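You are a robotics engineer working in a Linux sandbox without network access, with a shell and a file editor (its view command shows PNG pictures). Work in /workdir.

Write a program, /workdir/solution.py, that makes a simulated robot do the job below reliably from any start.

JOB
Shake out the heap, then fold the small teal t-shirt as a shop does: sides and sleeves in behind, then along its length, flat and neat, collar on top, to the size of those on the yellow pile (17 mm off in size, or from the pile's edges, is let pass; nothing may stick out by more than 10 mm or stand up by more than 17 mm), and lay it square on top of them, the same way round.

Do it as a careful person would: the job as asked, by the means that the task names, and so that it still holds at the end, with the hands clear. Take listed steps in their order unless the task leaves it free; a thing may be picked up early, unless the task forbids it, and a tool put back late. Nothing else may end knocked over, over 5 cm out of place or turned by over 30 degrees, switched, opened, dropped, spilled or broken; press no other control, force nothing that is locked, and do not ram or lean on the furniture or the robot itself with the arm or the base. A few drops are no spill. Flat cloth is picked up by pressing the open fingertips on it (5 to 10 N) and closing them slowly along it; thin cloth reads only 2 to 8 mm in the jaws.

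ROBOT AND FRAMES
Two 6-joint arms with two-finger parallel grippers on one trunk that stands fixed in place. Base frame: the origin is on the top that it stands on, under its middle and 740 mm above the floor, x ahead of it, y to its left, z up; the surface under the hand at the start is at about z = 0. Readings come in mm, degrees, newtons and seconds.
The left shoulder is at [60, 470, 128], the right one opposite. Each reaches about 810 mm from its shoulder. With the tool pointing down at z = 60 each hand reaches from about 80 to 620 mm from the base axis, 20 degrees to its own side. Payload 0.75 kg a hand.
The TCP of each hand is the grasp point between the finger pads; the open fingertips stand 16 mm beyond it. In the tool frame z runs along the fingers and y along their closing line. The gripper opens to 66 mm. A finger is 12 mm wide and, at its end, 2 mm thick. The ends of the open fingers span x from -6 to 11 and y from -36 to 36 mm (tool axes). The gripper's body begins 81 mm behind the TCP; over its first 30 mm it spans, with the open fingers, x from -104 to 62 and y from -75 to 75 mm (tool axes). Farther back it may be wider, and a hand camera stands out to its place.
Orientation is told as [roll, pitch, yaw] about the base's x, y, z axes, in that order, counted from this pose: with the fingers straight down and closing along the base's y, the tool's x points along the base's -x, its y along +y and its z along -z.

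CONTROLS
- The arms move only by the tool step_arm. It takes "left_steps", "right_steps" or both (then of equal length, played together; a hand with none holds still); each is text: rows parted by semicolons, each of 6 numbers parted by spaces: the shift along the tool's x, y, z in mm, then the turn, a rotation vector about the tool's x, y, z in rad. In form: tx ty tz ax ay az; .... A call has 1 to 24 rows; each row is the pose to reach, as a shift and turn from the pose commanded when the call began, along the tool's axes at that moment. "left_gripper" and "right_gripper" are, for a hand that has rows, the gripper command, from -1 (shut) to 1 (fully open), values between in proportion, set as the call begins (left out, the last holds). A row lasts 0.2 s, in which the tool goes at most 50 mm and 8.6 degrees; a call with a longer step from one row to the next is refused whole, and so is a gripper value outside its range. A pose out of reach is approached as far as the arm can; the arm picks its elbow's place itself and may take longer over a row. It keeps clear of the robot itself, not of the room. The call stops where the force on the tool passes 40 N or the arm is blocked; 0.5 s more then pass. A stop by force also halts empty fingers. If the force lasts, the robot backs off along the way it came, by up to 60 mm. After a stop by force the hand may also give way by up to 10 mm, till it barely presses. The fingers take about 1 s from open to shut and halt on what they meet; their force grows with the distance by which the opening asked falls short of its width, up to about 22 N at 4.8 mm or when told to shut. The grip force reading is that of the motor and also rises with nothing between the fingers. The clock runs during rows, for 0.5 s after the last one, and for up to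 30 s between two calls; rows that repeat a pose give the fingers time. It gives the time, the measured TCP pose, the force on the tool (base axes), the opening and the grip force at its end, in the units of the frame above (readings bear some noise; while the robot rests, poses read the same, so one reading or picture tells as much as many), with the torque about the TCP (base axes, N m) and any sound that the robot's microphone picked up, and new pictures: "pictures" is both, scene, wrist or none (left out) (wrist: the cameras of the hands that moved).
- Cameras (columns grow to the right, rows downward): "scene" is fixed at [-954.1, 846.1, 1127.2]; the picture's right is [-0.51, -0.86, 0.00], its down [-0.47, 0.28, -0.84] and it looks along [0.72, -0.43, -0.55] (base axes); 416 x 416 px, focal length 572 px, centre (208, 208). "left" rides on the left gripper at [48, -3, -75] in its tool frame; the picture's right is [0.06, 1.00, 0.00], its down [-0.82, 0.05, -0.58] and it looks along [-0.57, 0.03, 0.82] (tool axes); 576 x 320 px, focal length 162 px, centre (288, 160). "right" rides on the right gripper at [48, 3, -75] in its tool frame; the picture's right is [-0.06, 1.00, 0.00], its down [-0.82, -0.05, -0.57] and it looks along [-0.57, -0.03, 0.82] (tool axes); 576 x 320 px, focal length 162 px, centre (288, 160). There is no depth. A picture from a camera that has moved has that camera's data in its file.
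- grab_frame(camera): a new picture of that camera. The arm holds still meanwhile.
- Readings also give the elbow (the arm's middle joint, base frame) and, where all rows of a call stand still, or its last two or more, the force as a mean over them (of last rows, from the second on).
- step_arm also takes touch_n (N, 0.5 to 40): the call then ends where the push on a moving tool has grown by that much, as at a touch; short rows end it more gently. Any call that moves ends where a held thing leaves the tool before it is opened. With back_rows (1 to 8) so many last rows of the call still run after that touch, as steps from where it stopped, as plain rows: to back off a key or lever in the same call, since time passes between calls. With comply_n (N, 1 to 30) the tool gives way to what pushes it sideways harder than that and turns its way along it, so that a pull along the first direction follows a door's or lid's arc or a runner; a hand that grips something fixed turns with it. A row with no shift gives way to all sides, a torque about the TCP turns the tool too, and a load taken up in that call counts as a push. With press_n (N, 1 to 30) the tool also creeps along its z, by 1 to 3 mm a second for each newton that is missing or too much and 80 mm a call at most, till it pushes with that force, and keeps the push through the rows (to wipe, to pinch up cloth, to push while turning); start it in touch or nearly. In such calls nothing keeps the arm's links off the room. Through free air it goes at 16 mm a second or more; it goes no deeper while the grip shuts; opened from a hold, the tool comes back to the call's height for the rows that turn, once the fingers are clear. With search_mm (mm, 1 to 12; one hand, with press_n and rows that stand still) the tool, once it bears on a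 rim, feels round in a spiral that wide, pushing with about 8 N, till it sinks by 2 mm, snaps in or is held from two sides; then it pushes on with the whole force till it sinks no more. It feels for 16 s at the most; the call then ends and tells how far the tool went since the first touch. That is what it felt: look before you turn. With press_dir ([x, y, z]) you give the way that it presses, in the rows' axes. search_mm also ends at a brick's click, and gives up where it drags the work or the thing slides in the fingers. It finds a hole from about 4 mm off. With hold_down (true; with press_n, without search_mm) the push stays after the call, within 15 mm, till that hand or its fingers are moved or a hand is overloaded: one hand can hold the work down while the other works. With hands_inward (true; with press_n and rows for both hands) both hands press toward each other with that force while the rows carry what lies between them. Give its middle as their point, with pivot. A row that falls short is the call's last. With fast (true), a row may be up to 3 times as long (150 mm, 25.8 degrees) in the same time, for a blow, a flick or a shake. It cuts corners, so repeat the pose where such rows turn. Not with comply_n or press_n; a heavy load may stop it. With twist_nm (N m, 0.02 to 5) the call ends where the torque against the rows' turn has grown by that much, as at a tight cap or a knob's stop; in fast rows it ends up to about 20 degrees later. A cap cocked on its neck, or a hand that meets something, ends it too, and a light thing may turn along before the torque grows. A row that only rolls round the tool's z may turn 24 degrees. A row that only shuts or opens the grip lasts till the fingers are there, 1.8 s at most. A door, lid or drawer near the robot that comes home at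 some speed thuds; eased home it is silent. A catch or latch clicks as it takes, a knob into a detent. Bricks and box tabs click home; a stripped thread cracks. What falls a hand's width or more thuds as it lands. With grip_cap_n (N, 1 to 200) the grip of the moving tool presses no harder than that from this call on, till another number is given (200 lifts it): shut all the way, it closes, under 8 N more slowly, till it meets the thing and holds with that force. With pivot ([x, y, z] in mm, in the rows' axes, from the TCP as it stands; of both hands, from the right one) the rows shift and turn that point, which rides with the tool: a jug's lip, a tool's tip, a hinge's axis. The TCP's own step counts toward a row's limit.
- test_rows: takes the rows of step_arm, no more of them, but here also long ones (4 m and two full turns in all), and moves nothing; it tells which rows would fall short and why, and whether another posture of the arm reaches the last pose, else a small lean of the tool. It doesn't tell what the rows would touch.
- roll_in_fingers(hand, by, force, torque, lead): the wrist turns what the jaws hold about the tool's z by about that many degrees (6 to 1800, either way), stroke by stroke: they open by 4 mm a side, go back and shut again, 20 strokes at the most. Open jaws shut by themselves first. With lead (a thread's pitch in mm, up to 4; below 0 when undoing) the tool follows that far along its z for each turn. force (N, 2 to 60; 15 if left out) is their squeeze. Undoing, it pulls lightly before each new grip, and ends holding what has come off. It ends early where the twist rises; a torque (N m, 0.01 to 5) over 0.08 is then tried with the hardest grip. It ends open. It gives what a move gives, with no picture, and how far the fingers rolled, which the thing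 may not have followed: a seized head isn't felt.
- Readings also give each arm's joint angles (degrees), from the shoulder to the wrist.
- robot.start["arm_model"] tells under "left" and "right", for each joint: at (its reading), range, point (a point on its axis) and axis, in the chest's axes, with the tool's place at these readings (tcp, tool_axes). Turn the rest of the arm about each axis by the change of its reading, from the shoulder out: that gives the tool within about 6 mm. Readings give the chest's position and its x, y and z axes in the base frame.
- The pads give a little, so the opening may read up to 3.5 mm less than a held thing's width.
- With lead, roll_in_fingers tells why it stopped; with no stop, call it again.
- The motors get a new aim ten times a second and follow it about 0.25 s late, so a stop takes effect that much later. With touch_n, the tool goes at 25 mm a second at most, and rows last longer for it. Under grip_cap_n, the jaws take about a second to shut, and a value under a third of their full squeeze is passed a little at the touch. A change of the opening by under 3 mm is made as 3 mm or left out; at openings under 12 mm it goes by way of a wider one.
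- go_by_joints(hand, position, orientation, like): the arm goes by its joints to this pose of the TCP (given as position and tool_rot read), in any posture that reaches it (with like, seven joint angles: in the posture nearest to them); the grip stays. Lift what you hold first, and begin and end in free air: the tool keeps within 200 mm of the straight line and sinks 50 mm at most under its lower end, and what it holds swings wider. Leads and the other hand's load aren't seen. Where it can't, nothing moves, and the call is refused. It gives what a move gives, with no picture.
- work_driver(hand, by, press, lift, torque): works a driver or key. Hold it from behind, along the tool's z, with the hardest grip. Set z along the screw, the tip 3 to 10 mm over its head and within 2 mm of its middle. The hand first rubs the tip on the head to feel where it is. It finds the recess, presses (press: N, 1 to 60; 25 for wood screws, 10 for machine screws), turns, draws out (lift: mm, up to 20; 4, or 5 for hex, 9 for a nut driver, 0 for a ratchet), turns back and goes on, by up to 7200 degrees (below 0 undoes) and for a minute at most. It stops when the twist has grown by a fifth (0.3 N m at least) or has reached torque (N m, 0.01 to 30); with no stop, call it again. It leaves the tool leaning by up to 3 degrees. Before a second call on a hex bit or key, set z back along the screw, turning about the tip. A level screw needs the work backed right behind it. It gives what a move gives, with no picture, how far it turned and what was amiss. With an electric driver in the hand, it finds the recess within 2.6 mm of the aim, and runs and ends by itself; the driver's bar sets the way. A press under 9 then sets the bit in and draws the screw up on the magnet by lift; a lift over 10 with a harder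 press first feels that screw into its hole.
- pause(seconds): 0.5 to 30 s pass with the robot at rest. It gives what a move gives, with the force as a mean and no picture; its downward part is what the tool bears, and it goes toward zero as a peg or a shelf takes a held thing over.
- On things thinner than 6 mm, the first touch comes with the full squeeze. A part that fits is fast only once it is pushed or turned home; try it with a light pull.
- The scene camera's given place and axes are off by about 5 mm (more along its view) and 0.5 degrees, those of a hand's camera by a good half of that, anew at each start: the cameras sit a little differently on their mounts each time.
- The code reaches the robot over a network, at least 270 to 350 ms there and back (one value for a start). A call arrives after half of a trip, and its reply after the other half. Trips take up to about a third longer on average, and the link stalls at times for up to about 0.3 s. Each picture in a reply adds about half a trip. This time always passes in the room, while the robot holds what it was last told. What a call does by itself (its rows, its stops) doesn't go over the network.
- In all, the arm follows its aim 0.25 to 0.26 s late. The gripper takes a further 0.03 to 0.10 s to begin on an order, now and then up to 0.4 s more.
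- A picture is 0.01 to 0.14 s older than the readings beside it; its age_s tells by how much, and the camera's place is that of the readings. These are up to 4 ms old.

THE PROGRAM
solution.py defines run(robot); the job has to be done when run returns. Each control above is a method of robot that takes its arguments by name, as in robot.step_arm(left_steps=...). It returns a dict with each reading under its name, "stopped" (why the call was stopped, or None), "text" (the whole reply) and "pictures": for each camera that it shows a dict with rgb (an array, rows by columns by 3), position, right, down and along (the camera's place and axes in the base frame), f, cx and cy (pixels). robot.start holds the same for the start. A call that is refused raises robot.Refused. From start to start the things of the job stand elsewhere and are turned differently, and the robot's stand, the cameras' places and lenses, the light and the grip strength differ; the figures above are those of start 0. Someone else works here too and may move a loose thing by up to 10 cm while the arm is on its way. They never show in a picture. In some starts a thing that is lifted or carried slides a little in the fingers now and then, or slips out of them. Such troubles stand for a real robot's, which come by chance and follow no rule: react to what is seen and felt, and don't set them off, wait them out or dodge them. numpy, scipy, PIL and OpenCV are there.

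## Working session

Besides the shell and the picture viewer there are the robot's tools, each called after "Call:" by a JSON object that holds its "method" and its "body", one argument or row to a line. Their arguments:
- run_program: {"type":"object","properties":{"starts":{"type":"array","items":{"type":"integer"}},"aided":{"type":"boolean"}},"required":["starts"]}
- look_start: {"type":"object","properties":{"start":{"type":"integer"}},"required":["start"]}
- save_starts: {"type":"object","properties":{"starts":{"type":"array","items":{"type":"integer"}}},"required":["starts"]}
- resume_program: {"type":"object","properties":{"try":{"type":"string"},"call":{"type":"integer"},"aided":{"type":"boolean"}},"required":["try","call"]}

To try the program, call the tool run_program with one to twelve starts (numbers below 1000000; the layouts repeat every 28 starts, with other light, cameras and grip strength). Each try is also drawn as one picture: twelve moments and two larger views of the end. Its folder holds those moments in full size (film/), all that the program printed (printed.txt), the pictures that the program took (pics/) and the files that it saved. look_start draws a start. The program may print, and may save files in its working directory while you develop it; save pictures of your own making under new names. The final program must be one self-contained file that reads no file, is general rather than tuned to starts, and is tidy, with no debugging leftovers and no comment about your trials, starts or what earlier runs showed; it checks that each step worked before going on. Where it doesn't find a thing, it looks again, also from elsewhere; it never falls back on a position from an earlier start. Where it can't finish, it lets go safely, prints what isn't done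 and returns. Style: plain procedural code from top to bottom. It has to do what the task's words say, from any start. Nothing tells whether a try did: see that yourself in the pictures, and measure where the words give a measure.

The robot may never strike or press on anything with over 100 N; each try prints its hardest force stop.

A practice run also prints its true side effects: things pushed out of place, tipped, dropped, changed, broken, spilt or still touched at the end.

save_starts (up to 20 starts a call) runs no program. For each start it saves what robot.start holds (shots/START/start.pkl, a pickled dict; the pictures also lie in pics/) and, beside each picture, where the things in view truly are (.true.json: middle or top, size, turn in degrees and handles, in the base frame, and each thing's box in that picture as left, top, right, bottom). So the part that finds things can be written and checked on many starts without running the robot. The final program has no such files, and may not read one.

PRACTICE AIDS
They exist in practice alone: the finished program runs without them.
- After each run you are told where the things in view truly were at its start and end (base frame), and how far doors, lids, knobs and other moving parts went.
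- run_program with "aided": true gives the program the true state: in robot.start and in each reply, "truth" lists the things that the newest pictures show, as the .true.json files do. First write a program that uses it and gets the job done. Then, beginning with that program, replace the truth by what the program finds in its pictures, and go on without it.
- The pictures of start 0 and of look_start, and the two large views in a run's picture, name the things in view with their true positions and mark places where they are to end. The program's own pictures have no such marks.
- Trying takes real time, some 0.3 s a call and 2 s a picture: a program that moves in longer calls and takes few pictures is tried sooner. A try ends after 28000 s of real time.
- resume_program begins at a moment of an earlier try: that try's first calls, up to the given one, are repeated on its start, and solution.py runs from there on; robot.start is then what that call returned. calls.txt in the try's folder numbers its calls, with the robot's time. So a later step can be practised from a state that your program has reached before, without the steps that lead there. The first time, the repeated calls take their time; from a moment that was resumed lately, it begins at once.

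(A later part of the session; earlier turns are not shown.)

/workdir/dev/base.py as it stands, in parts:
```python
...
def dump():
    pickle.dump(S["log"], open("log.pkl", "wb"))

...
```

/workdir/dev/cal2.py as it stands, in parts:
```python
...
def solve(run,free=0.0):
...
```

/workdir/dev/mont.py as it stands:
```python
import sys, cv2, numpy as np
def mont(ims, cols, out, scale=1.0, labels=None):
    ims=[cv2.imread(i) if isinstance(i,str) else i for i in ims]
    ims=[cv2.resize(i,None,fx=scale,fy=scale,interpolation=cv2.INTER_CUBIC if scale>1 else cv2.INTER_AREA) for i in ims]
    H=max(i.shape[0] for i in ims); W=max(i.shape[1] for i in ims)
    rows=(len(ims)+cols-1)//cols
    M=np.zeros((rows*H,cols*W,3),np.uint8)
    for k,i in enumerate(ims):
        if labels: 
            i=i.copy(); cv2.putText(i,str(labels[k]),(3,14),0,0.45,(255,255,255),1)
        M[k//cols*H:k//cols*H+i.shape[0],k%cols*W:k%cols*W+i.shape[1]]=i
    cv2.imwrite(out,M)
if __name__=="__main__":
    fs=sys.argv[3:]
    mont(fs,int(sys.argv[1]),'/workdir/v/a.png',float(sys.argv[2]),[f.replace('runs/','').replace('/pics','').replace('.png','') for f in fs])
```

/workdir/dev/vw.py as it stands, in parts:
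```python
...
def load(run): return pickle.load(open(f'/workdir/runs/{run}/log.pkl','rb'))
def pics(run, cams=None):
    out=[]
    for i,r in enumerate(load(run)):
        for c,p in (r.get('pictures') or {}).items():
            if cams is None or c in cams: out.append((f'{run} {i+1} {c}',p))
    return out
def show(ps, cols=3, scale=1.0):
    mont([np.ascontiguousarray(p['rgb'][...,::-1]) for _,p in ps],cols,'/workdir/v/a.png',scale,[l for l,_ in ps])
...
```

View /workdir/runs/008_start0/film.png

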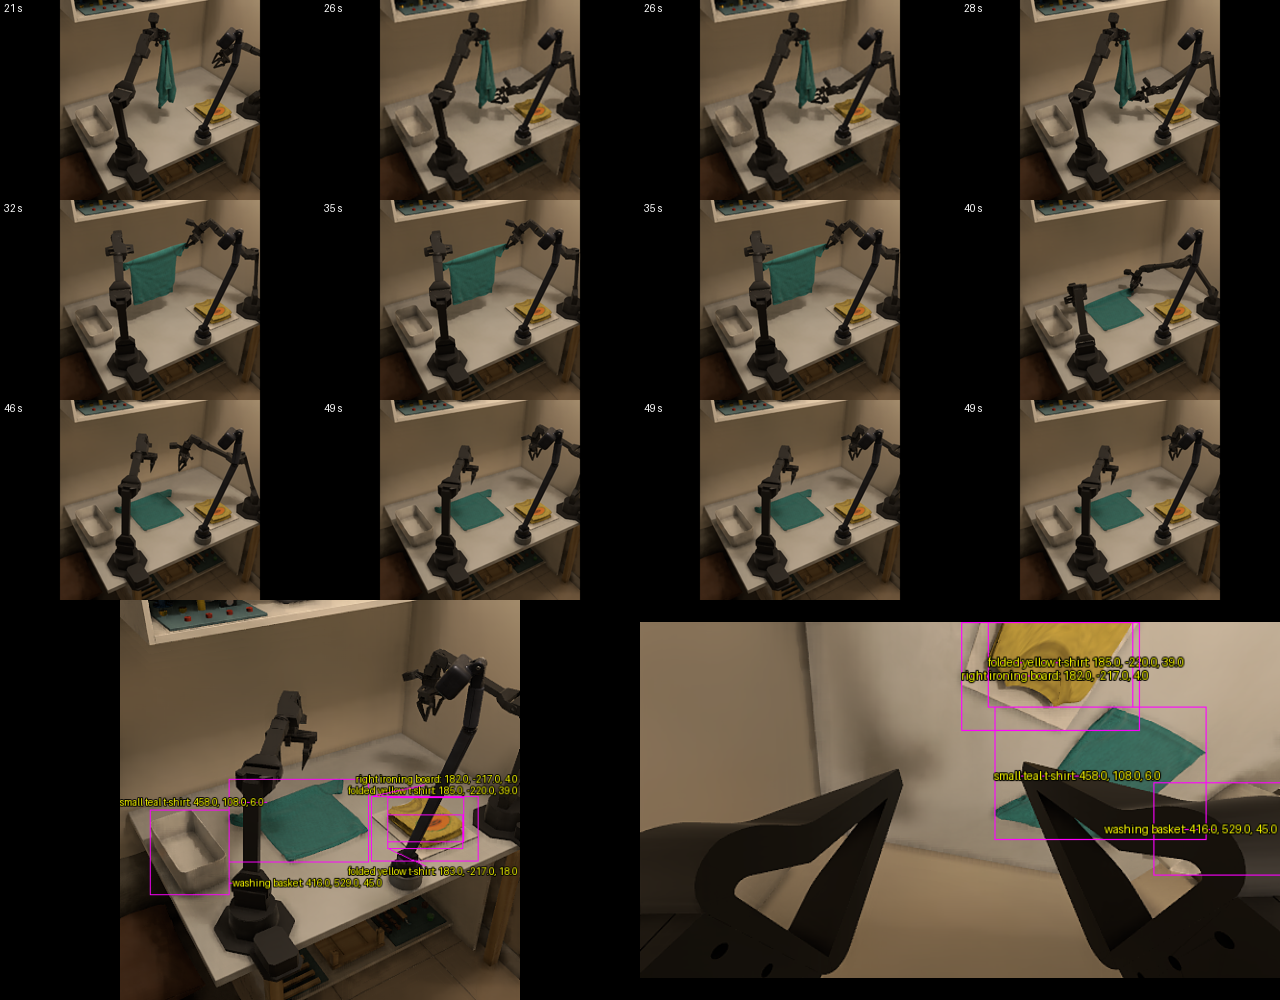

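```bash
cd /workdir; python -c "
import pickle,json,numpy as np
s=pickle.load(open('shots/0/start.pkl','rb'))
print(s.keys())
print(json.dumps(s['arm_model'],default=lambda a:np.round(a,2).tolist()))
for k,p in s['pictures'].items(): print(k,{a:(b if a!='rgb' else b.shape) for a,b in p.items()})
for i in range(28):
    T=json.load(open(f'shots/{i}/pics/000_scene.true.json'))['things']
    d={t['name']:t for t in T[::-1]}
    s=pickle.load(open(f'shots/{i}/start.pkl','rb'))
    y=[t for t in T if 'yellow' in t['name']]
    b=d.get('right ironing board'); k=d.get('washing basket'); h=d.get('small teal t-shirt')
    print(i,'pile',y and y[0]['centre'][:2],y and y[0]['yaw'],y and y[0]['size'],'board',b and (b['centre'][:2],b['yaw']),'bask',k and (k['centre'][:2],k['yaw']),'heap',h and h['centre'][:2],round(s['pictures']['left']['f']),np.round(s['left_position']),np.round(s['right_position']))
"
```

```text
dict_keys(['stopped', 'text', 't', 'left_position', 'left_tool_rot', 'left_contact_force', 'left_ft_torque', 'left_opening', 'left_gripper_force', 'left_joint angles', 'left_elbow', 'right_position', 'right_tool_rot', 'right_contact_force', 'right_ft_torque', 'right_opening', 'right_gripper_force', 'right_joint angles', 'right_elbow', 'chest position', 'chest axes', 'pictures', 'arm_model'])
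{"left": {"at": [-0.27, -11.05, 0.0, 80.79, 0.0, 111.08, -0.61], "range": [[-175.0, 175.0], [-104.0, 70.0], [0.0, 0.0], [2.0, 178.0], [-175.0, 175.0], [-105.0, 126.0], [-175.0, 175.0]], "point": [[60.0, 470.0, -48.0], [60.0, 470.0, 0.0], [60.0, 470.0, 0.0], [60.9, 470.0, 305.9], [248.5, 470.9, 375.1], [342.4, 471.3, 409.8], [340.9, 471.3, 305.0]], "axis": [[0.0, 0.0, -1.0], [-0.0046, 1.0, 0.0], [0.0, 0.0, 0.0], [-0.0046, 1.0, 0.0], [-0.9381, -0.0043, -0.3463], [-0.0046, 1.0, 0.0], [0.0144, 0.0, 0.9999]], "slides": [false, false, false, false, false, false, false], "tcp": [339.6, 471.3, 210.1], "tool_axes": [[-0.9999, 0.0052, 0.0136], [0.0052, 1.0, -0.0001], [-0.0136, 0.0, -0.9999]]}, "right": {"at": [-0.02, -3.78, 0.0, 99.22, -0.17, 85.44, -0.15], "range": [[-175.0, 175.0], [-104.0, 70.0], [0.0, 0.0], [2.0, 178.0], [-175.0, 175.0], [-105.0, 126.0], [-175.0, 175.0]], "point": [[60.0, -470.0, -48.0], [60.0, -470.0, 0.0], [60.0, -470.0, 0.0], [99.6, -470.0, 303.3], [298.7, -470.1, 284.4], [398.3, -470.1, 274.9], [396.7, -470.5, 170.2]], "axis": [[0.0, 0.0, 1.0], [0.0004, 1.0, 0.0], [0.0, 0.0, 0.0], [0.0004, 1.0, 0.0], [0.9955, -0.0004, -0.0947], [0.0002, 1.0, -0.003], [-0.0152, -0.003, -0.9999]], "slides": [false, false, false, false, false, false, false], "tcp": [395.3, -470.7, 75.2], "tool_axes": [[-0.9999, -0.0016, 0.0144], [-0.0016, 1.0, -0.003], [-0.0144, -0.003, -0.9999]]}}
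scene {'position': array([-954.1,  846.1, 1127.2]), 'right': array([-0.5083, -0.8612,  0.    ]), 'down': array([-0.4716,  0.2784, -0.8367]), 'along': array([ 0.7205, -0.4253, -0.5477]), 'f': 571.5, 'cx': 208.0, 'cy': 208.0, 'age_s': 0.05, 'rgb': (416, 416, 3)}
right {'position': array([ 348.1, -466.8,  278.7]), 'right': array([ 0.0592,  0.9982, -0.004 ]), 'down': array([ 0.8254, -0.0466,  0.5627]), 'along': array([ 0.5616, -0.0366, -0.8266]), 'f': 162.0, 'cx': 288.0, 'cy': 160.0, 'age_s': 0.035, 'rgb': (320, 576, 3)}
left {'position': array([292.1, 468. , 413.6]), 'right': array([-5.360e-02,  9.986e-01,  3.000e-04]), 'down': array([0.8253, 0.0441, 0.5631]), 'along': array([ 0.5622,  0.0304, -0.8265]), 'f': 162.0, 'cx': 288.0, 'cy': 160.0, 'age_s': 0.021, 'rgb': (320, 576, 3)}
0 pile [185.0, -220.0] -89.0 [189.0, 229.0, 21.0] board ([182.0, -217.0], -91.0) bask ([416.0, 529.0], -178.0) heap [190.0, 198.0] 162 [340. 471. 338.] [ 395. -471.  203.]
1 pile [99.0, -222.0] -83.0 [189.0, 229.0, 21.0] board ([96.0, -220.0], -84.0) bask ([345.0, 474.0], 177.0) heap [140.0, 148.0] 162 [292. 300. 350.] [ 396. -471.  204.]
2 pile [96.0, -226.0] -107.0 [189.0, 229.0, 21.0] board ([94.0, -222.0], -109.0) bask ([337.0, 509.0], -174.0) heap [170.0, 182.0] 162 [297. 362. 306.] [ 396. -470.  203.]
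3 pile [199.0, -222.0] -94.0 [189.0, 229.0, 21.0] board ([196.0, -219.0], -95.0) bask ([337.0, 538.0], 177.0) heap [220.0, 182.0] 162 [358. 402. 319.] [ 396. -469.  204.]
4 pile [180.0, -235.0] -95.0 [189.0, 229.0, 21.0] board ([178.0, -231.0], -97.0) bask ([327.0, 503.0], -173.0) heap [220.0, 182.0] 162 [320. 456. 351.] [ 395. -471.  203.]
5 pile [169.0, -223.0] -99.0 [189.0, 229.0, 21.0] board ([167.0, -219.0], -100.0) bask ([344.0, 456.0], 180.0) heap [190.0, 148.0] 162 [307. 373. 264.] [ 396. -469.  203.]
6 pile [173.0, -224.0] -109.0 [189.0, 229.0, 21.0] board ([172.0, -220.0], -110.0) bask ([405.0, 506.0], -165.0) heap [220.0, 182.0] 162 [357. 481. 309.] [ 395. -470.  203.]
7 pile [151.0, -231.0] -84.0 [189.0, 229.0, 21.0] board ([147.0, -228.0], -85.0) bask ([349.0, 539.0], 179.0) heap [220.0, 182.0] 162 [318. 405. 326.] [ 396. -469.  203.]
8 pile [151.0, -251.0] -109.0 [189.0, 229.0, 21.0] board ([150.0, -247.0], -110.0) bask ([325.0, 495.0], 179.0) heap [140.0, 148.0] 162 [295. 438. 304.] [ 397. -470.  298.]
9 pile [128.0, -250.0] -99.0 [189.0, 229.0, 21.0] board ([126.0, -246.0], -100.0) bask None heap [140.0, 148.0] 162 [325. 383. 302.] [ 396. -470.  204.]
10 pile [130.0, -244.0] -95.0 [189.0, 229.0, 21.0] board ([128.0, -241.0], -96.0) bask ([363.0, 459.0], -166.0) heap [170.0, 132.0] 162 [290. 302. 349.] [ 396. -470.  204.]
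11 pile [152.0, -234.0] -103.0 [189.0, 229.0, 21.0] board ([150.0, -230.0], -104.0) bask ([340.0, 458.0], 158.0) heap [170.0, 132.0] 162 [269. 366. 339.] [ 300. -470.  325.]
12 pile [189.0, -228.0] -106.0 [189.0, 229.0, 21.0] board ([187.0, -225.0], -107.0) bask ([328.0, 516.0], 170.0) heap [190.0, 198.0] 162 [269. 320. 349.] [ 396. -470.  204.]
13 pile [184.0, -202.0] -93.0 [189.0, 229.0, 21.0] board ([181.0, -199.0], -95.0) bask ([380.0, 491.0], -179.0) heap [190.0, 198.0] 162 [312. 477. 342.] [ 396. -470.  204.]
14 pile [161.0, -192.0] -91.0 [189.0, 229.0, 21.0] board ([159.0, -189.0], -92.0) bask ([360.0, 511.0], 173.0) heap [220.0, 182.0] 162 [313. 471. 267.] [ 396. -469.  204.]
15 pile [] [] [] board None bask ([322.0, 439.0], -178.0) heap [140.0, 148.0] 162 [286. 361. 276.] [ 397. -470.  270.]
16 pile [115.0, -235.0] -85.0 [189.0, 229.0, 21.0] board ([112.0, -233.0], -87.0) bask ([331.0, 469.0], -170.0) heap [170.0, 132.0] 162 [273. 317. 318.] [ 301. -470.  314.]
17 pile [138.0, -254.0] -98.0 [189.0, 229.0, 21.0] board ([135.0, -251.0], -99.0) bask ([362.0, 511.0], 171.0) heap [140.0, 198.0] 162 [348. 378. 274.] [ 396. -470.  203.]
18 pile [174.0, -232.0] -104.0 [189.0, 229.0, 21.0] board ([172.0, -228.0], -106.0) bask ([416.0, 521.0], 166.0) heap [190.0, 198.0] 162 [344. 409. 266.] [ 396. -470.  203.]
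19 pile [201.0, -246.0] -101.0 [189.0, 229.0, 21.0] board ([199.0, -242.0], -102.0) bask ([403.0, 508.0], 163.0) heap [190.0, 198.0] 162 [268. 407. 313.] [ 395. -471.  203.]
20 pile [195.0, -176.0] -89.0 [189.0, 229.0, 21.0] board ([192.0, -173.0], -90.0) bask ([362.0, 499.0], -171.0) heap [190.0, 198.0] 162 [258. 330. 328.] [ 396. -469.  203.]
21 pile [138.0, -239.0] -98.0 [189.0, 229.0, 21.0] board ([136.0, -236.0], -99.0) bask ([325.0, 437.0], 169.0) heap [170.0, 132.0] 162 [321. 474. 316.] [ 300. -470.  311.]
22 pile [158.0, -223.0] -104.0 [189.0, 229.0, 21.0] board ([156.0, -219.0], -105.0) bask ([398.0, 514.0], 175.0) heap [220.0, 182.0] 162 [247. 338. 356.] [ 396. -470.  203.]
23 pile [152.0, -230.0] -111.0 [189.0, 229.0, 21.0] board ([151.0, -226.0], -112.0) bask ([385.0, 542.0], 174.0) heap [220.0, 182.0] 162 [270. 410. 282.] [ 395. -471.  203.]
24 pile [87.0, -221.0] -73.0 [189.0, 229.0, 21.0] board None bask ([321.0, 522.0], -177.0) heap [120.0, 182.0] 162 [249. 336. 364.] [ 395. -470.  203.]
25 pile [178.0, -225.0] -86.0 [189.0, 229.0, 21.0] board ([175.0, -222.0], -87.0) bask ([390.0, 495.0], -162.0) heap [220.0, 182.0] 162 [265. 324. 315.] [ 395. -469.  204.]
26 pile [167.0, -223.0] -82.0 [189.0, 229.0, 21.0] board ([164.0, -221.0], -83.0) bask ([351.0, 492.0], 176.0) heap [220.0, 182.0] 162 [352. 464. 293.] [ 396. -471.  204.]
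27 pile [151.0, -212.0] -81.0 [189.0, 229.0, 21.0] board ([148.0, -209.0], -83.0) bask ([355.0, 542.0], -179.0) heap [190.0, 198.0] 162 [297. 429. 267.] [ 396. -471.  203.]
```

```bash
cd /workdir; python -c "
import sys; sys.path.insert(0,'dev')
from vw import *
ps=pics('009_start3')
show([p for p in ps if p[0].endswith('left')][1:13],3,0.75)
import shutil; shutil.copy('v/a.png','v/b.png')
show([p for p in ps if p[0].endswith('right')][1:13],3,0.75)
"
```

```text
(no output)
```

View /workdir/v/b.png

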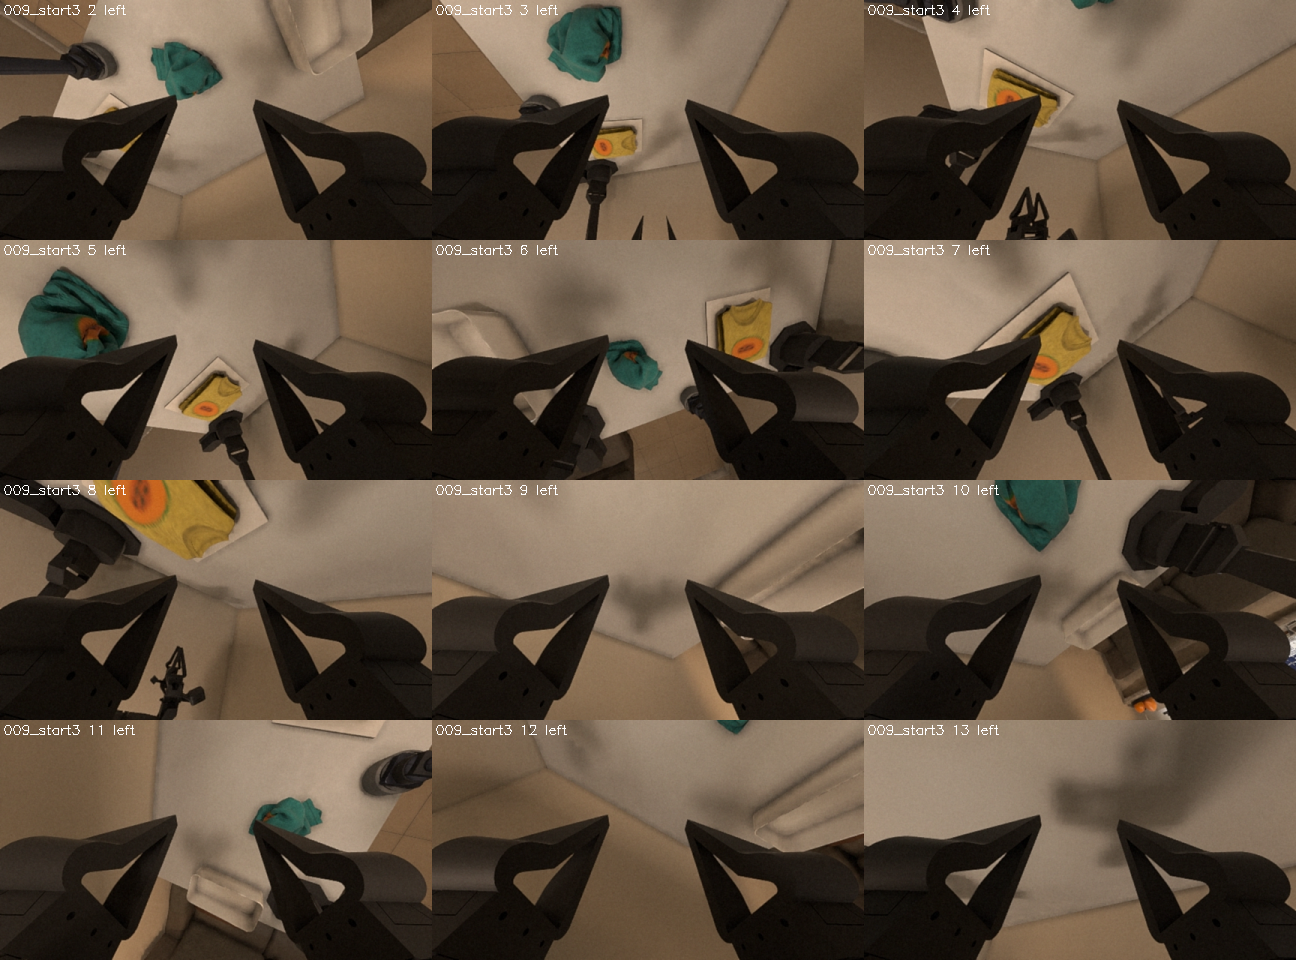

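View /workdir/v/a.png

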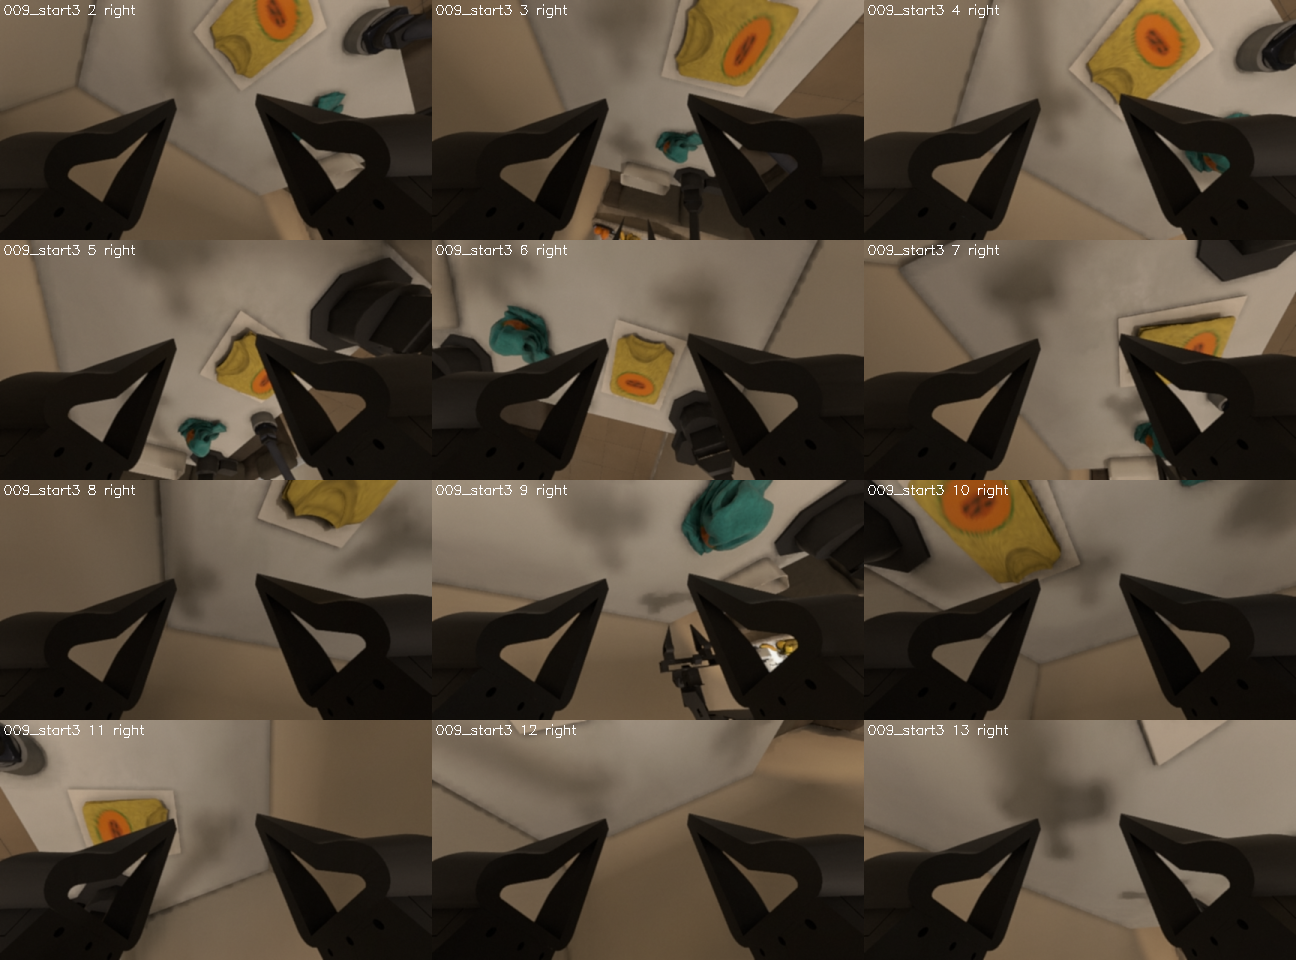

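```bash
mkdir -p /workdir/src && cd /workdir && cat > src/a_core.py <<'EOF'
"""Shake out a heaped t-shirt, fold it as a shop does and lay it on the pile.

Lengths are mm, angles are degrees. A hand's pose is six numbers: x, y, z of the fingertips, how far
the fingers lean away from the shoulder, how far they lean to the left, and the roll about them.
"""
import cv2
import numpy as np

HANDS = ("left", "right")
SHOULDER = {"left": np.array([60.0, 470.0, 128.0]), "right": np.array([60.0, -470.0, 128.0])}
UPPER_ARM, FOREARM, WRIST_TO_TCP, TCP_TO_TIP = 306.0, 300.0, 199.7, 16.0
DOWN = np.diag([-1.0, 1.0, -1.0])
X, Y, Z = np.eye(3)

STATE = {}


class Unfinished(Exception):
    """A step of the job could not be done."""


# ---------------------------------------------------------------- geometry

def unit(v):
    v = np.asarray(v, float)
    return v / (np.linalg.norm(v, axis=-1, keepdims=True) + 1e-9)


def turn(vector):
    """Rotation matrix of a rotation vector in degrees."""
    return cv2.Rodrigues(np.radians(np.asarray(vector, float)))[0]


def rotation_vector(matrix):
    return np.degrees(cv2.Rodrigues(matrix)[0].ravel())


def heading(v):
    return float(np.degrees(np.arctan2(v[1], v[0])))


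def toward(angle):
    return np.array([np.cos(np.radians(angle)), np.sin(np.radians(angle))])


def wrap(angle, period=360.0):
    return (angle + period / 2) % period - period / 2


def placed(points, place):
    """Points of a flat thing's own frame in the base frame; place is x, y, heading."""
    return np.asarray(points, float) @ turn(Z * place[2])[:2, :2].T + place[:2]


def local(points, place):
    return (np.asarray(points, float) - place[:2]) @ turn(Z * place[2])[:2, :2]


def raised(points, z):
    points = np.asarray(points, float)
    return np.concatenate([points, np.full(points.shape[:-1] + (1,), float(z))], -1)


def box(length, width):
    return np.array([[1, 1], [1, -1], [-1, -1], [-1, 1]]) * [length / 2, width / 2]


# ---------------------------------------------------------------- the arms

def frame(hand, pose):
    """TCP and tool axes of a pose."""
    azimuth = heading(pose[:2] - SHOULDER[hand][:2])
    axes = turn(Z * azimuth) @ turn(-Y * pose[3]) @ turn(X * pose[4]) @ DOWN @ turn(Z * pose[5])
    return pose[:3] - TCP_TO_TIP * axes[:, 2], axes


def pose_for(hand, tip, fingers, closing, roll_near=0.0, period=180.0):
    """The pose whose fingers point along one direction and close along another."""
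    tip = np.asarray(tip, float)
    d = turn(-Z * heading(tip[:2] - SHOULDER[hand][:2])) @ unit(fingers)
    pose = np.r_[tip, np.degrees(np.arctan2(d[0], -d[2])), np.degrees(np.arcsin(d[1])), 0.0]
    axes = frame(hand, pose)[1]
    roll = np.degrees(np.arctan2(-closing @ axes[:, 0], closing @ axes[:, 1]))
    pose[5] = roll_near + wrap(roll - roll_near, period)
    return pose


def joints(hand, tcp, axes):
    """A point and the axis of each joint, and the bend of the wrist."""
    shoulder = SHOULDER[hand]
    wrist = tcp - WRIST_TO_TCP * axes[:, 2]
    span = np.linalg.norm(wrist - shoulder)
    out = unit(wrist - shoulder)
    side = unit(np.cross(Z, out))
    cos = np.clip((UPPER_ARM ** 2 + span ** 2 - FOREARM ** 2) / (2 * UPPER_ARM * span), -1, 1)
    elbow = shoulder + UPPER_ARM * (cos * out + np.sqrt(1 - cos ** 2) * np.cross(out, side))
    forearm = unit(wrist - elbow)
    pitch = np.cross(forearm, axes[:, 2])
    pitch = unit(pitch * np.sign(pitch @ side) + 0.01 * side)
    bend = np.degrees(np.arccos(np.clip(forearm @ axes[:, 2], -1, 1)))
    return [(shoulder, Z), (shoulder, side), (elbow, side), (wrist, forearm), (wrist, pitch), (tcp, axes[:, 2])], bend


def joint_error(chain, offsets):
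    """Rotation and shift from where the motors read the hand to where it is."""
    spin, shift = np.eye(3), np.zeros(3)
    for (point, axis), angle in zip(chain, offsets):
        step = turn(axis * angle)
        shift = shift + spin @ (point - step @ point)
        spin = spin @ step
    return spin, shift


def reading(hand, reply):
    roll, pitch, yaw = reply[hand + "_tool_rot"]
    return np.array(reply[hand + "_position"], float), turn(Z * yaw) @ turn(Y * pitch) @ turn(X * roll) @ DOWN


def where(hand):
    """The pose that a hand has got to."""
    tcp, axes = reading(hand, STATE["reply"])
    spin, shift = joint_error(joints(hand, tcp, axes)[0], STATE["offsets"][hand])
    tcp, axes = spin @ tcp + shift, spin @ axes
    return pose_for(hand, tcp + TCP_TO_TIP * axes[:, 2], axes[:, 2], axes[:, 1], STATE["pose"][hand][5], 360.0)


def command_for(hand, pose):
    """What the motors must read for a pose. A nearly straight wrist is kept in the arm's plane."""
    goal, goal_axes = frame(hand, pose)
    share = np.clip((joints(hand, goal, goal_axes)[1] - 15) / 15, 0, 1)
    tcp, axes = goal, goal_axes
    for _ in range(3):
        spin, shift = joint_error(joints(hand, tcp, axes)[0], STATE["offsets"][hand])
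        tip = spin.T @ (pose[:3] - shift)
        plain = frame(hand, np.r_[tip, pose[3:]])[1]
        axes = turn(share * rotation_vector(spin.T @ goal_axes @ plain.T)) @ plain
        tcp = tip - TCP_TO_TIP * axes[:, 2]
    return tcp, axes


def resync(hand):
    STATE["command"][hand] = reading(hand, STATE["reply"])
    STATE["pose"][hand] = where(hand)


def row_text(hand, commands):
    tcp, axes = STATE["command"][hand]
    rows = [np.r_[axes.T @ (p - tcp), np.radians(rotation_vector(axes.T @ r))] for p, r in commands]
    return ";".join(" ".join("%.5f" % v for v in row) for row in rows)


def plan(routes, step=45.0, swivel=7.5):
    """Cut the hands' routes into rows; the hands pass their waypoints together."""
    now = {hand: STATE["pose"][hand] for hand in routes}
    last = {hand: STATE["command"][hand] for hand in routes}
    rows = {hand: [] for hand in routes}
    for i in range(max(len(route) for route in routes.values())):
        goal = {hand: np.array(route[min(i, len(route) - 1)], float) for hand, route in routes.items()}
        count = 1
        while True:
            part, excess = {}, 0.0
            for hand in routes:
                poses = np.linspace(now[hand], goal[hand], count + 1)[1:]
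                part[hand] = [(pose, command_for(hand, pose)) for pose in poses]
                chain = [last[hand]] + [command for _, command in part[hand]]
                for (p, r), (q, s) in zip(chain, chain[1:]):
                    excess = max(excess, np.linalg.norm(q - p) / step, np.linalg.norm(rotation_vector(r.T @ s)) / swivel)
            if excess <= 1:
                break
            if count > 150:
                raise Unfinished("no smooth way for the hand")
            count = max(count + 1, int(count * min(excess, 8)))
        for hand in routes:
            rows[hand] += part[hand]
            last[hand] = part[hand][-1][1]
        now = goal
    return rows


def move(routes, grip=None, step=45.0, swivel=7.5, rest=0, **options):
    """Take each hand through its waypoints. Tells whether the whole way was gone."""
    routes = {hand: np.atleast_2d(np.array(route, float)) for hand, route in routes.items()}
    rows = plan(routes, step, swivel)
    rows = {hand: part + [part[-1]] * rest for hand, part in rows.items()}
    count = len(next(iter(rows.values())))
    for first in range(0, count, 24):
        arguments = dict(options)
        if first + 24 < count:
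            arguments.pop("pictures", None)
        for hand, part in rows.items():
            arguments[hand + "_steps"] = row_text(hand, [command for _, command in part[first:first + 24]])
            if grip is not None and first == 0:
                arguments[hand + "_gripper"] = grip
        reply = STATE["reply"] = STATE["robot"].step_arm(**arguments)
        cut_short = bool(reply["stopped"]) or any("out of reach" in key for key in reply)
        for hand, part in rows.items():
            STATE["pose"][hand], STATE["command"][hand] = part[first:first + 24][-1]
            lag = np.linalg.norm(reading(hand, reply)[0] - STATE["command"][hand][0])
            if cut_short or lag > 30 or "press_n" in options:
                resync(hand)
        if cut_short:
            return False
    return True


def jaws(width):
    """Gripper command for an opening."""
    return width / 33.0 - 1.0


def stay(hands, **options):
    return move({hand: STATE["pose"][hand] for hand in hands}, **options)


def begin(robot):
    STATE.update(robot=robot, reply=robot.start, command={}, pose={hand: np.zeros(6) for hand in HANDS},
                 offsets={hand: np.zeros(6) for hand in HANDS}, mount={hand: np.zeros(6) for hand in HANDS})
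    for hand in HANDS:
        resync(hand)

EOF
cat > src/b_see.py <<'EOF'

# ---------------------------------------------------------------- pictures

PILE_SIZE, PILE_TOP = np.array([229.0, 189.0]), 50.0
BOARD_SIZE, BOARD_TOP = np.array([280.0, 240.0]), 8.0
FINGER_CORNERS = np.array([[9.2, -33.5, 16.0], [9.2, 33.5, 16.0]])


def colours(rgb):
    """Masks of the teal cloth, its orange print, the yellow pile and the black robot."""
    r, g, b = cv2.GaussianBlur(rgb.astype(np.float32), (0, 0), 0.8).transpose(2, 0, 1)
    teal = (g - r) / (g + r + 20) > 0.06
    warm = (r - b) / (r + 20) > 0.55
    orange = warm & (g < 0.58 * r)
    return {"teal": teal, "orange": orange, "yellow": warm & ~orange, "dark": ~teal & (np.maximum(r, g) < 50)}


def view_of(hand, reply):
    picture = reply["pictures"][hand]
    tcp, axes = reading(hand, reply)
    view = dict(picture, hand=hand, tcp=tcp, axes=axes, chain=joints(hand, tcp, axes)[0], **colours(picture["rgb"]))
    view["eye"], view["sight"] = camera_place(view, STATE["offsets"][hand], STATE["mount"][hand])
    return view


def camera_place(view, offsets, mount):
    spin, shift = joint_error(view["chain"], offsets)
    sight = turn(view["axes"] @ mount[:3]) @ np.stack([view["right"], view["down"], view["along"]], 1)
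    return spin @ (view["position"] + view["axes"] @ mount[3:]) + shift, spin @ sight


def project(view, points, place=None):
    """Pixel columns and rows of points; those behind the camera land far outside."""
    eye, sight = place or (view["eye"], view["sight"])
    d = (points - eye) @ sight
    pixels = view["f"] * d[..., :2] / np.maximum(d[..., 2:], 1.0) + [view["cx"] - 0.5, view["cy"] - 0.5]
    return np.where(d[..., 2:] > 10, np.clip(pixels, -999, 9999), -999.0)


def sample(image, pixels, outside=0.0):
    """An image's values at a table of pixels."""
    return cv2.remap(image.astype(np.float32), pixels.astype(np.float32), None, cv2.INTER_LINEAR,
                     borderMode=cv2.BORDER_CONSTANT, borderValue=outside)


def grown(mask, size):
    return cv2.dilate(mask.astype(np.uint8), np.ones((size, size), np.uint8)) > 0


def grid(low, high, cell):
    """Table of x, y points; rows run along x."""
    return np.stack(np.meshgrid(np.arange(low[0], high[0], cell), np.arange(low[1], high[1], cell), indexing="ij"), -1)


def drawn(polygon, points):
    """Mask of a polygon on a grid."""
    cell = points[1, 0, 0] - points[0, 0, 0]
    mask = np.zeros(points.shape[:2], np.uint8)
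    corners = np.round((np.asarray(polygon) - points[0, 0])[:, ::-1] / cell * 16).astype(np.int32)
    return cv2.fillPoly(mask, [corners], 1, shift=4).astype(np.float32)


def rough_pile(views):
    """Place of the pile from its colours; the print lies away from the collar."""
    points, patch = grid((-200, -600), (600, 300), 6.0), grid((-168, -168), (169, 169), 6.0)
    body, emblem = 0.0, 0.0
    for view in views:
        pixels = project(view, raised(points, PILE_TOP - 5))
        pile = view["yellow"] | view["orange"]
        body = body + sample(np.where(pile, 1.0, np.where(view["dark"], 0.0, -0.7)), pixels)
        emblem = emblem + sample(view["orange"], pixels)
    best, place = 0.0, None
    for angle in range(-180, 180, 4):
        here = np.array([0.0, 0.0, angle])
        score = (cv2.filter2D(body, -1, drawn(placed(box(*PILE_SIZE), here), patch))
                 + cv2.filter2D(emblem, -1, drawn(placed(box(90, 130) - [50, 0], here), patch)))
        if score.max() > best:
            best, place = score.max(), np.r_[points.reshape(-1, 2)[score.argmax()], angle]
    return place if best * 36 > 0.4 * PILE_SIZE.prod() else None


# ---------------------------------------------------------------- calibration

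def finger_corners(views):
    """Pixels of the open fingers' tips, which stay dark in all pictures of a hand."""
    bright = np.percentile([view["rgb"].mean(2) for view in views], 70, axis=0)
    bright = cv2.resize(cv2.GaussianBlur(bright.astype(np.float32), (0, 0), 0.6), None, fx=4, fy=4)
    corners = []
    for column, inward in ((232, 1), (343, -1)):
        window = bright[4 * 105:4 * 150, 4 * (column - 22):4 * (column + 22)]
        rows, columns = np.nonzero(window < np.mean(np.percentile(window, [3, 70])))
        i = np.argmax(0.6 * inward * columns - rows)
        corners.append([column - 22 + (columns[i] - 1.5) / 4, 105 + (rows[i] - 1.5) / 4])
    return np.array(corners)


def landmarks(room):
    """Points on the edges of the board and of the table: where, along what, toward the bright side."""
    front, left, back = room[5:8]
    board = raised(placed(box(*room[3:5]), room[:3]), BOARD_TOP)
    table = raised([[front, -560], [front, left], [back, left], [back, -560]], 0.0) @ turn(Z * room[8]).T
    edges = [(board[i - 1], board[i], 30) for i in range(4)] + [(table[i], table[i + 1], 60) for i in range(3)]
    points = np.vstack([a + (b - a) * np.linspace(0.05, 0.95, n)[:, None] for a, b, n in edges])
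    along = np.vstack([np.tile(unit(b - a), (n, 1)) for a, b, n in edges])
    return points, along, np.cross(along, Z), np.repeat(np.arange(7), [n for _, _, n in edges])


def edge_strengths(view, points, along, inward, offsets):
    """How much brighter the picture gets across each edge point, at some pixel offsets."""
    if "shade" not in view:
        view["shade"] = np.log(cv2.GaussianBlur(view["rgb"][..., 2].astype(np.float32), (0, 0), 0.7) + 8)
        view["busy"] = grown(view["teal"] | view["yellow"] | view["orange"] | view["dark"], 5)
    pixels = project(view, points)
    tangent = unit(project(view, points + along) - pixels)
    normal = tangent[:, ::-1] * [-1, 1]
    normal *= np.sign(((project(view, points + inward) - pixels) * normal).sum(1))[:, None]
    line = pixels[:, None] + offsets[None, :, None] * normal[:, None]
    strength = sum(sample(view["shade"], line + (normal + k * tangent)[:, None], np.nan)
                   - sample(view["shade"], line + (k * tangent - normal)[:, None], np.nan) for k in (-2, 0, 2)) / 3
    strength[(sample(view["busy"], line, 1.0) > 0) | np.isnan(strength)] = -1
    return pixels, normal, strength


def edge_matches(view, room, reach, edges):
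    points, along, inward, edge = landmarks(room)
    offsets = np.arange(-reach, reach + 0.1, 0.5)
    pixels, normal, strength = edge_strengths(view, points, along, inward, offsets)
    peak = np.clip(strength.argmax(1), 1, len(offsets) - 2)
    before, top, after = (strength[np.arange(len(peak)), peak + k] for k in (-1, 0, 1))
    good = (top > 0.04) & (top >= before) & (top >= after) & (np.minimum(before, after) > 0) & (edge < edges)
    good &= strength[:, len(offsets) // 2] > -1
    shift = offsets[peak] + 0.25 * (before - after) / np.minimum(before - 2 * top + after, -1e-6)
    return np.nonzero(good)[0], (pixels + shift[:, None] * normal)[good], normal[good]


def scan_table(views, room):
    """Put the table's edges where the pictures agree on them."""
    for k, values in ((5, np.arange(-260, 20, 5)), (6, np.arange(540, 760, 5)), (7, np.arange(620, 900, 5))):
        scores = []
        for value in values:
            room[k] = value
            points, along, inward, edge = landmarks(room)
            mine = edge == k - 1
            scores.append(sum(np.clip(edge_strengths(view, points[mine], along[mine], inward[mine],
                                                     np.arange(-2.0, 3))[2].max(1), 0, 0.2).sum() for view in views))
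        room[k] = values[np.argmax(np.convolve(scores, [1, 2, 3, 2, 1], "same"))]


def calibrate(views, pile):
    """Find the joints' offsets and the cameras' mounts that make all pictures agree.

    Returns the board's place and the share of edge points that fit.
    """
    tips = {hand: finger_corners([view for view in views if view["hand"] == hand]) for hand in HANDS}
    prior = np.r_[np.zeros(24), pile, BOARD_SIZE, -100, 625, 750, 0]
    spread = np.r_[np.tile([1.3, 0.8, 1.0, 2.5, 1.8, 2.5, 0.3, 0.3, 0.3, 3, 3, 3], 2), 40, 40, 8, 1, 1, 200, 200, 200, 0.3]
    value = prior.copy()

    def place_of(view, value):
        mine = value[12 * HANDS.index(view["hand"]):][:12]
        return camera_place(view, mine[:6], mine[6:])

    def misfit(value, matches):
        points = landmarks(value[24:])[0]
        parts = [((project(view, points[index], place_of(view, value)) - pixels) * normal).sum(1)
                 for view, (index, pixels, normal) in zip(views, matches)]
        for k, hand in enumerate(HANDS):
            view = next(view for view in views if view["hand"] == hand)
            place = camera_place(view, np.zeros(6), value[12 * k + 6:12 * k + 12])
            parts.append((project(view, view["tcp"] + FINGER_CORNERS @ view["axes"].T, place) - tips[hand]).ravel())
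        return np.concatenate(parts)

    for stage, (reach, edges) in enumerate(((24, 4), (16, 4), (8, 4), (14, 7), (8, 7), (5, 7), (3, 7), (2.5, 7))):
        if stage == 3:
            scan_table(views, value[24:])
        matches = [edge_matches(view, value[24:], reach, edges) for view in views]
        for _ in range(3):
            error = misfit(value, matches)
            slope = np.stack([(misfit(value + 1e-3 * spread * e, matches) - error) * 1e3 for e in np.eye(len(value))], 1)
            weight = 1 / (1 + (5 * error / reach) ** 2) / max(1.5, reach / 2) ** 2
            weight[-8:] = 2 / (1 + (error[-8:] / 4) ** 2)
            value -= spread * np.linalg.solve(slope.T @ (slope * weight[:, None]) + np.eye(len(value)),
                                              slope.T @ (weight * error) + (value - prior) / spread)
        for view in views:
            view["eye"], view["sight"] = place_of(view, value)
    for k, hand in enumerate(HANDS):
        STATE["offsets"][hand], STATE["mount"][hand] = value[12 * k:12 * k + 6], value[12 * k + 6:12 * k + 12]
    STATE["room"] = value[24:]
    fitting = [np.sum(np.abs(part) < 1.0) for part in np.split(error[:-8], np.cumsum([len(m[0]) for m in matches])[:-1])]
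    return value[24:27], fitting

EOF
cat > dev/lib.py <<'EOF'
import sys, glob, pickle, time, numpy as np, cv2
sys.path.insert(0,'/workdir/dev')
from mont import mont
np.set_printoptions(suppress=True,linewidth=170,precision=1)
for _f in sorted(glob.glob('/workdir/src/[a-y]_*.py')): exec(compile(open(_f).read(),_f,'exec'))
def load(run): return pickle.load(open(f'/workdir/runs/{run}/log.pkl','rb'))
def blank():
    STATE.update(command={}, pose={h: np.zeros(6) for h in HANDS}, offsets={h: np.zeros(6) for h in HANDS}, mount={h: np.zeros(6) for h in HANDS})
def things(L):
    d={}
    for r in L:
        for t in r.get('truth',[]): d[t['name']+(str(int(t['centre'][2])//28) if 'yellow' in t['name'] else '')]=t
    return d
def bgr(v): return np.ascontiguousarray(v['rgb'][...,::-1])
EOF
cat > dev/t2.py <<'EOF'
from lib import *
def one(s,IL,IR):
    L=load(f'009_start{s}'); blank()
    V=[view_of('left',L[i]) for i in IL]+[view_of('right',L[i]) for i in IR]
    t=time.process_time()
    p=rough_pile([v for v in V if v['hand']=='right']); T=things(L); y=T['folded yellow t-shirt1']; b=T['right ironing board']
    B,fit=calibrate(V,p)
    zs=[]
    for r in L:
        if r.get('stopped'):
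            for h in HANDS:
                if h in (r.get('pictures') or {}):
                    STATE['reply']=r; q=where(h); ax=frame(h,q)[1]
                    zs.append(min((q[:3]+ax@np.array([a,c,0]))[2] for a in(-6,11) for c in(-36,36)))
    print(s,'rough',p-np.r_[y['centre'][:2],y['yaw']+90],'board',B-np.r_[b['centre'][:2],b['yaw']+90],STATE['room'][3:],'z',np.array(zs),fit,'%.1fs'%(time.process_time()-t))
    return {k:dict(STATE[k]) for k in('offsets','mount')}
if __name__=='__main__':
    out={}
    for s in (0,1,2,3,4,5,6,7,8,11,18,24):
        out[s]=one(s,range(1,12),range(1,12))
        print('     ',*[np.r_[out[s]['offsets'][h],out[s]['mount'][h]] for h in HANDS])
    pickle.dump(out,open('/workdir/dev/calfull.pkl','wb'))
EOF
cd dev && python t2.py 2>&1 | sed 's/np.int64//g'
```

```text
0 rough [ -7. -14.   3.] board [-0.5  1.2  0.3] [278.3 238.1 -55.  604.5 787.8  -0.1] z [-0.6 -1.2 -0.6 -1.3 -0.5 -1.3] [(104), (84), (129), (112), (65), (71), (51), (27), (31), (93), (58), (129), (108), (139), (104), (101), (88), (76), (26), (78), (118), (88)] 8.4s
      [ 0.6 -0.3  0.5 -1.4 -0.2 -2.8 -0.1 -0.4 -0.1  3.7  2.6 -0.1] [-0.8 -0.2  0.4  2.  -0.8 -0.9 -0.1 -0.1 -0.   1.8 -1.6  2.4]
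1 rough [-11.  -6.  -3.] board [ 3.7  1.4 -0.3] [ 278.2  238.6 -100.2  582.3  747.3    0.2] z [1.4 0.5 2.1 0.9 1.1 0.6] [(115), (74), (111), (110), (58), (69), (43), (34), (20), (87), (51), (132), (115), (119), (110), (114), (92), (37), (42), (75), (102), (60)] 9.2s
      [ 0.6 -0.1 -0.3 -1.2  0.4 -0.7 -0.1 -0.3  0.1 -0.5 -2.9 -1. ] [-0.1 -0.3  0.1  1.  -1.4 -2.9  0.1 -0.4 -0.   0.3  0.3 -0.8]
2 rough [-20.  -8.  -3.] board [ 5.7 -1.   0.5] [ 279.7  238.9 -101.5  630.2  746.3    0.2] z [ 0.4  0.2  0.1 -0.1  0.4 -0.6] [(116), (76), (118), (112), (61), (58), (49), (25), (28), (78), (47), (104), (123), (109), (98), (125), (87), (28), (39), (72), (78), (59)] 8.5s
      [-0.   0.5 -1.   1.4  0.   0.2  0.1 -0.  -0.  -0.9 -1.3  5. ] [ 0.5  0.3 -0.4 -0.9 -2.1  0.1 -0.  -0.1  0.1  3.4  1.9 -4.6]
3 rough [-21.  24.   0.] board [ 2.7 -1.1  0.2] [279.1 239.2 -54.  630.1 792.4   0.1] z [-0.8 -0.4 -1.9 -0.9 -0.4 -0.5] [(104), (85), (139), (104), (66), (73), (52), (33), (23), (87), (44), (144), (121), (133), (76), (105), (117), (70), (49), (62), (115), (85)] 8.8s
      [-0.5  0.8 -1.1  1.8  0.3 -1.2 -0.2 -0.1 -0.1  3.4 -0.7 -2. ] [ 1.5  0.6 -0.7 -3.8 -0.3 -4.4 -0.  -0.2 -0.   2.9  1.2  1. ]
4 rough [ -8. -17.  -7.] board [5.4 1.1 0.5] [278.6 238.6 -50.  630.5 795.2   0.1] z [-0.5 -0.5 -1.1 -0.6 -0.8 -0.5] [(100), (83), (137), (110), (64), (71), (51), (35), (30), (95), (49), (136), (128), (131), (116), (109), (112), (60), (50), (85), (126), (107)] 12.1s
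      [ 0.1  0.2 -0.3  0.1 -1.  -1.2  0.2  0.  -0.1 -0.  -1.  -1.4] [-0.7 -0.  -0.1  2.3 -1.7  0.9  0.3 -0.1  0.1  3.7  2.3  2.8]
5 rough [-15.  19.  -3.] board [-1.9 -3.  -0.1] [279.3 239.6 -57.4 581.4 791.8   0. ] z [1.4 0.7 1.6 0.5 1.  0.7] [(99), (107), (126), (113), (68), (69), (46), (32), (29), (63), (47), (136), (136), (115), (94), (116), (98), (60), (61), (68), (105), (74)] 9.0s
      [ 0.3  0.4 -1.  -0.5  2.3  1.7  0.5 -0.3 -0.  -3.5  2.6  3.3] [ 1.   0.5 -0.8 -3.5  0.9 -1.3  0.2  0.3  0.1  2.2  0.6 -3.5]
6 rough [-19.  14.   7.] board [ 3.3 -0.5  0.4] [278.5 238.9 -51.6 630.6 797.3   0.2] z [1.1 1.5 1.  1.7 0.6 1.4] [(82), (78), (127), (117), (73), (71), (53), (29), (22), (67), (46), (134), (125), (128), (122), (125), (103), (64), (60), (70), (104), (91)] 8.4s
      [-0.1  0.3 -0.7  1.4  0.3  2.9  0.1  0.1 -0.  -3.2 -0.3  1.9] [ 1.4  0.4 -0.9 -3.4 -0.3  0.7 -0.  -0.2  0.   5.3 -2.3 -1.8]
7 rough [-27.   9.  -2.] board [ 1.8 -2.1 -0.6] [278.9 239.7 -52.5 632.2 795.1  -0.3] z [ 1.2 -0.7  1.  -0.9  1.2 -0.2] [(111), (78), (138), (107), (58), (64), (46), (35), (26), (88), (47), (127), (123), (114), (92), (119), (87), (63), (48), (72), (99), (66)] 11.1s
      [-0.5  0.5 -1.1  0.9 -0.1 -1.1  0.2 -0.1 -0.1  2.8 -2.5 -0.7] [ 0.8  0.2 -0.3 -2.9 -0.2 -1.7  0.  -0.2 -0.   0.2 -0.5 -3. ]
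8 rough [ -3. -13.  -1.] board [ 6.7 -1.2 -0.2] [278.4 239.  -96.9 581.2 752.8   0.2] z [3.1 2.5 4.1 2.9 2.5 2.6] [(105), (92), (142), (115), (75), (65), (57), (34), (25), (61), (42), (132), (115), (123), (134), (109), (119), (62), (40), (63), (116), (94)] 10.2s
      [ 0.4 -0.3 -0.5 -0.5 -0.2  2.   0.4 -0.2 -0.   2.7 -0.7  1. ] [-0.7 -0.1 -0.7  1.8 -1.1 -1.7 -0.1 -0.1  0.   0.7  2.5 -2.8]
11 rough [  2. -18.   1.] board [ 2.  -0.3 -0.1] [ 277.9  238.2 -100.1  580.4  746.2   -0.1] z [1.3 0.5 2.1 1.2 1.2 0.8] [(125), (89), (141), (110), (74), (72), (52), (31), (30), (76), (43), (133), (120), (125), (120), (108), (104), (63), (38), (67), (116), (96)] 10.0s
      [ 0.2 -0.5  0.4 -1.  -1.1  2.1 -0.1 -0.2 -0.1  2.2  2.9  3.2] [-1.2 -0.5  0.4  2.5 -0.9  0.6 -0.2  0.   0.   2.9  0.9 -3.4]
18 rough [-8. -8.  2.] board [3.6 0.5 0.4] [278.3 238.7 -51.3 630.8 795.8  -0.1] z [-1.   0.7 -1.7  0.6 -0.9  1. ] [(111), (84), (140), (108), (69), (72), (55), (37), (24), (71), (46), (126), (125), (127), (115), (103), (96), (61), (49), (69), (117), (104)] 9.3s
      [-0.7  0.4 -0.3  2.2 -1.4 -0.8  0.2  0.  -0.   1.9  0.4  0. ] [-0.   0.2 -0.6 -0.4  0.   3.8 -0.1  0.2  0.1  5.7  1.5 -4.1]
24 rough [-23.  17.   3.] board [ 0.2 -3.  -0.8] [ 279.3  239.1 -152.6  629.3  694.1   -0.5] z [1.2 0.7 1.2 0.2 0.8 0.3] [(104), (69), (107), (112), (56), (65), (39), (25), (26), (91), (35), (99), (144), (106), (97), (101), (78), (21), (43), (70), (85), (53)] 7.9s
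      [ 0.2  0.  -0.4 -2.  -1.1 -1.3  0.   0.1 -0.   1.8 -0.5 -4.4] [ 1.   0.7 -1.  -4.7  1.5  0.8  0.2 -0.1  0.   7.4  1.2 -8.4]
```

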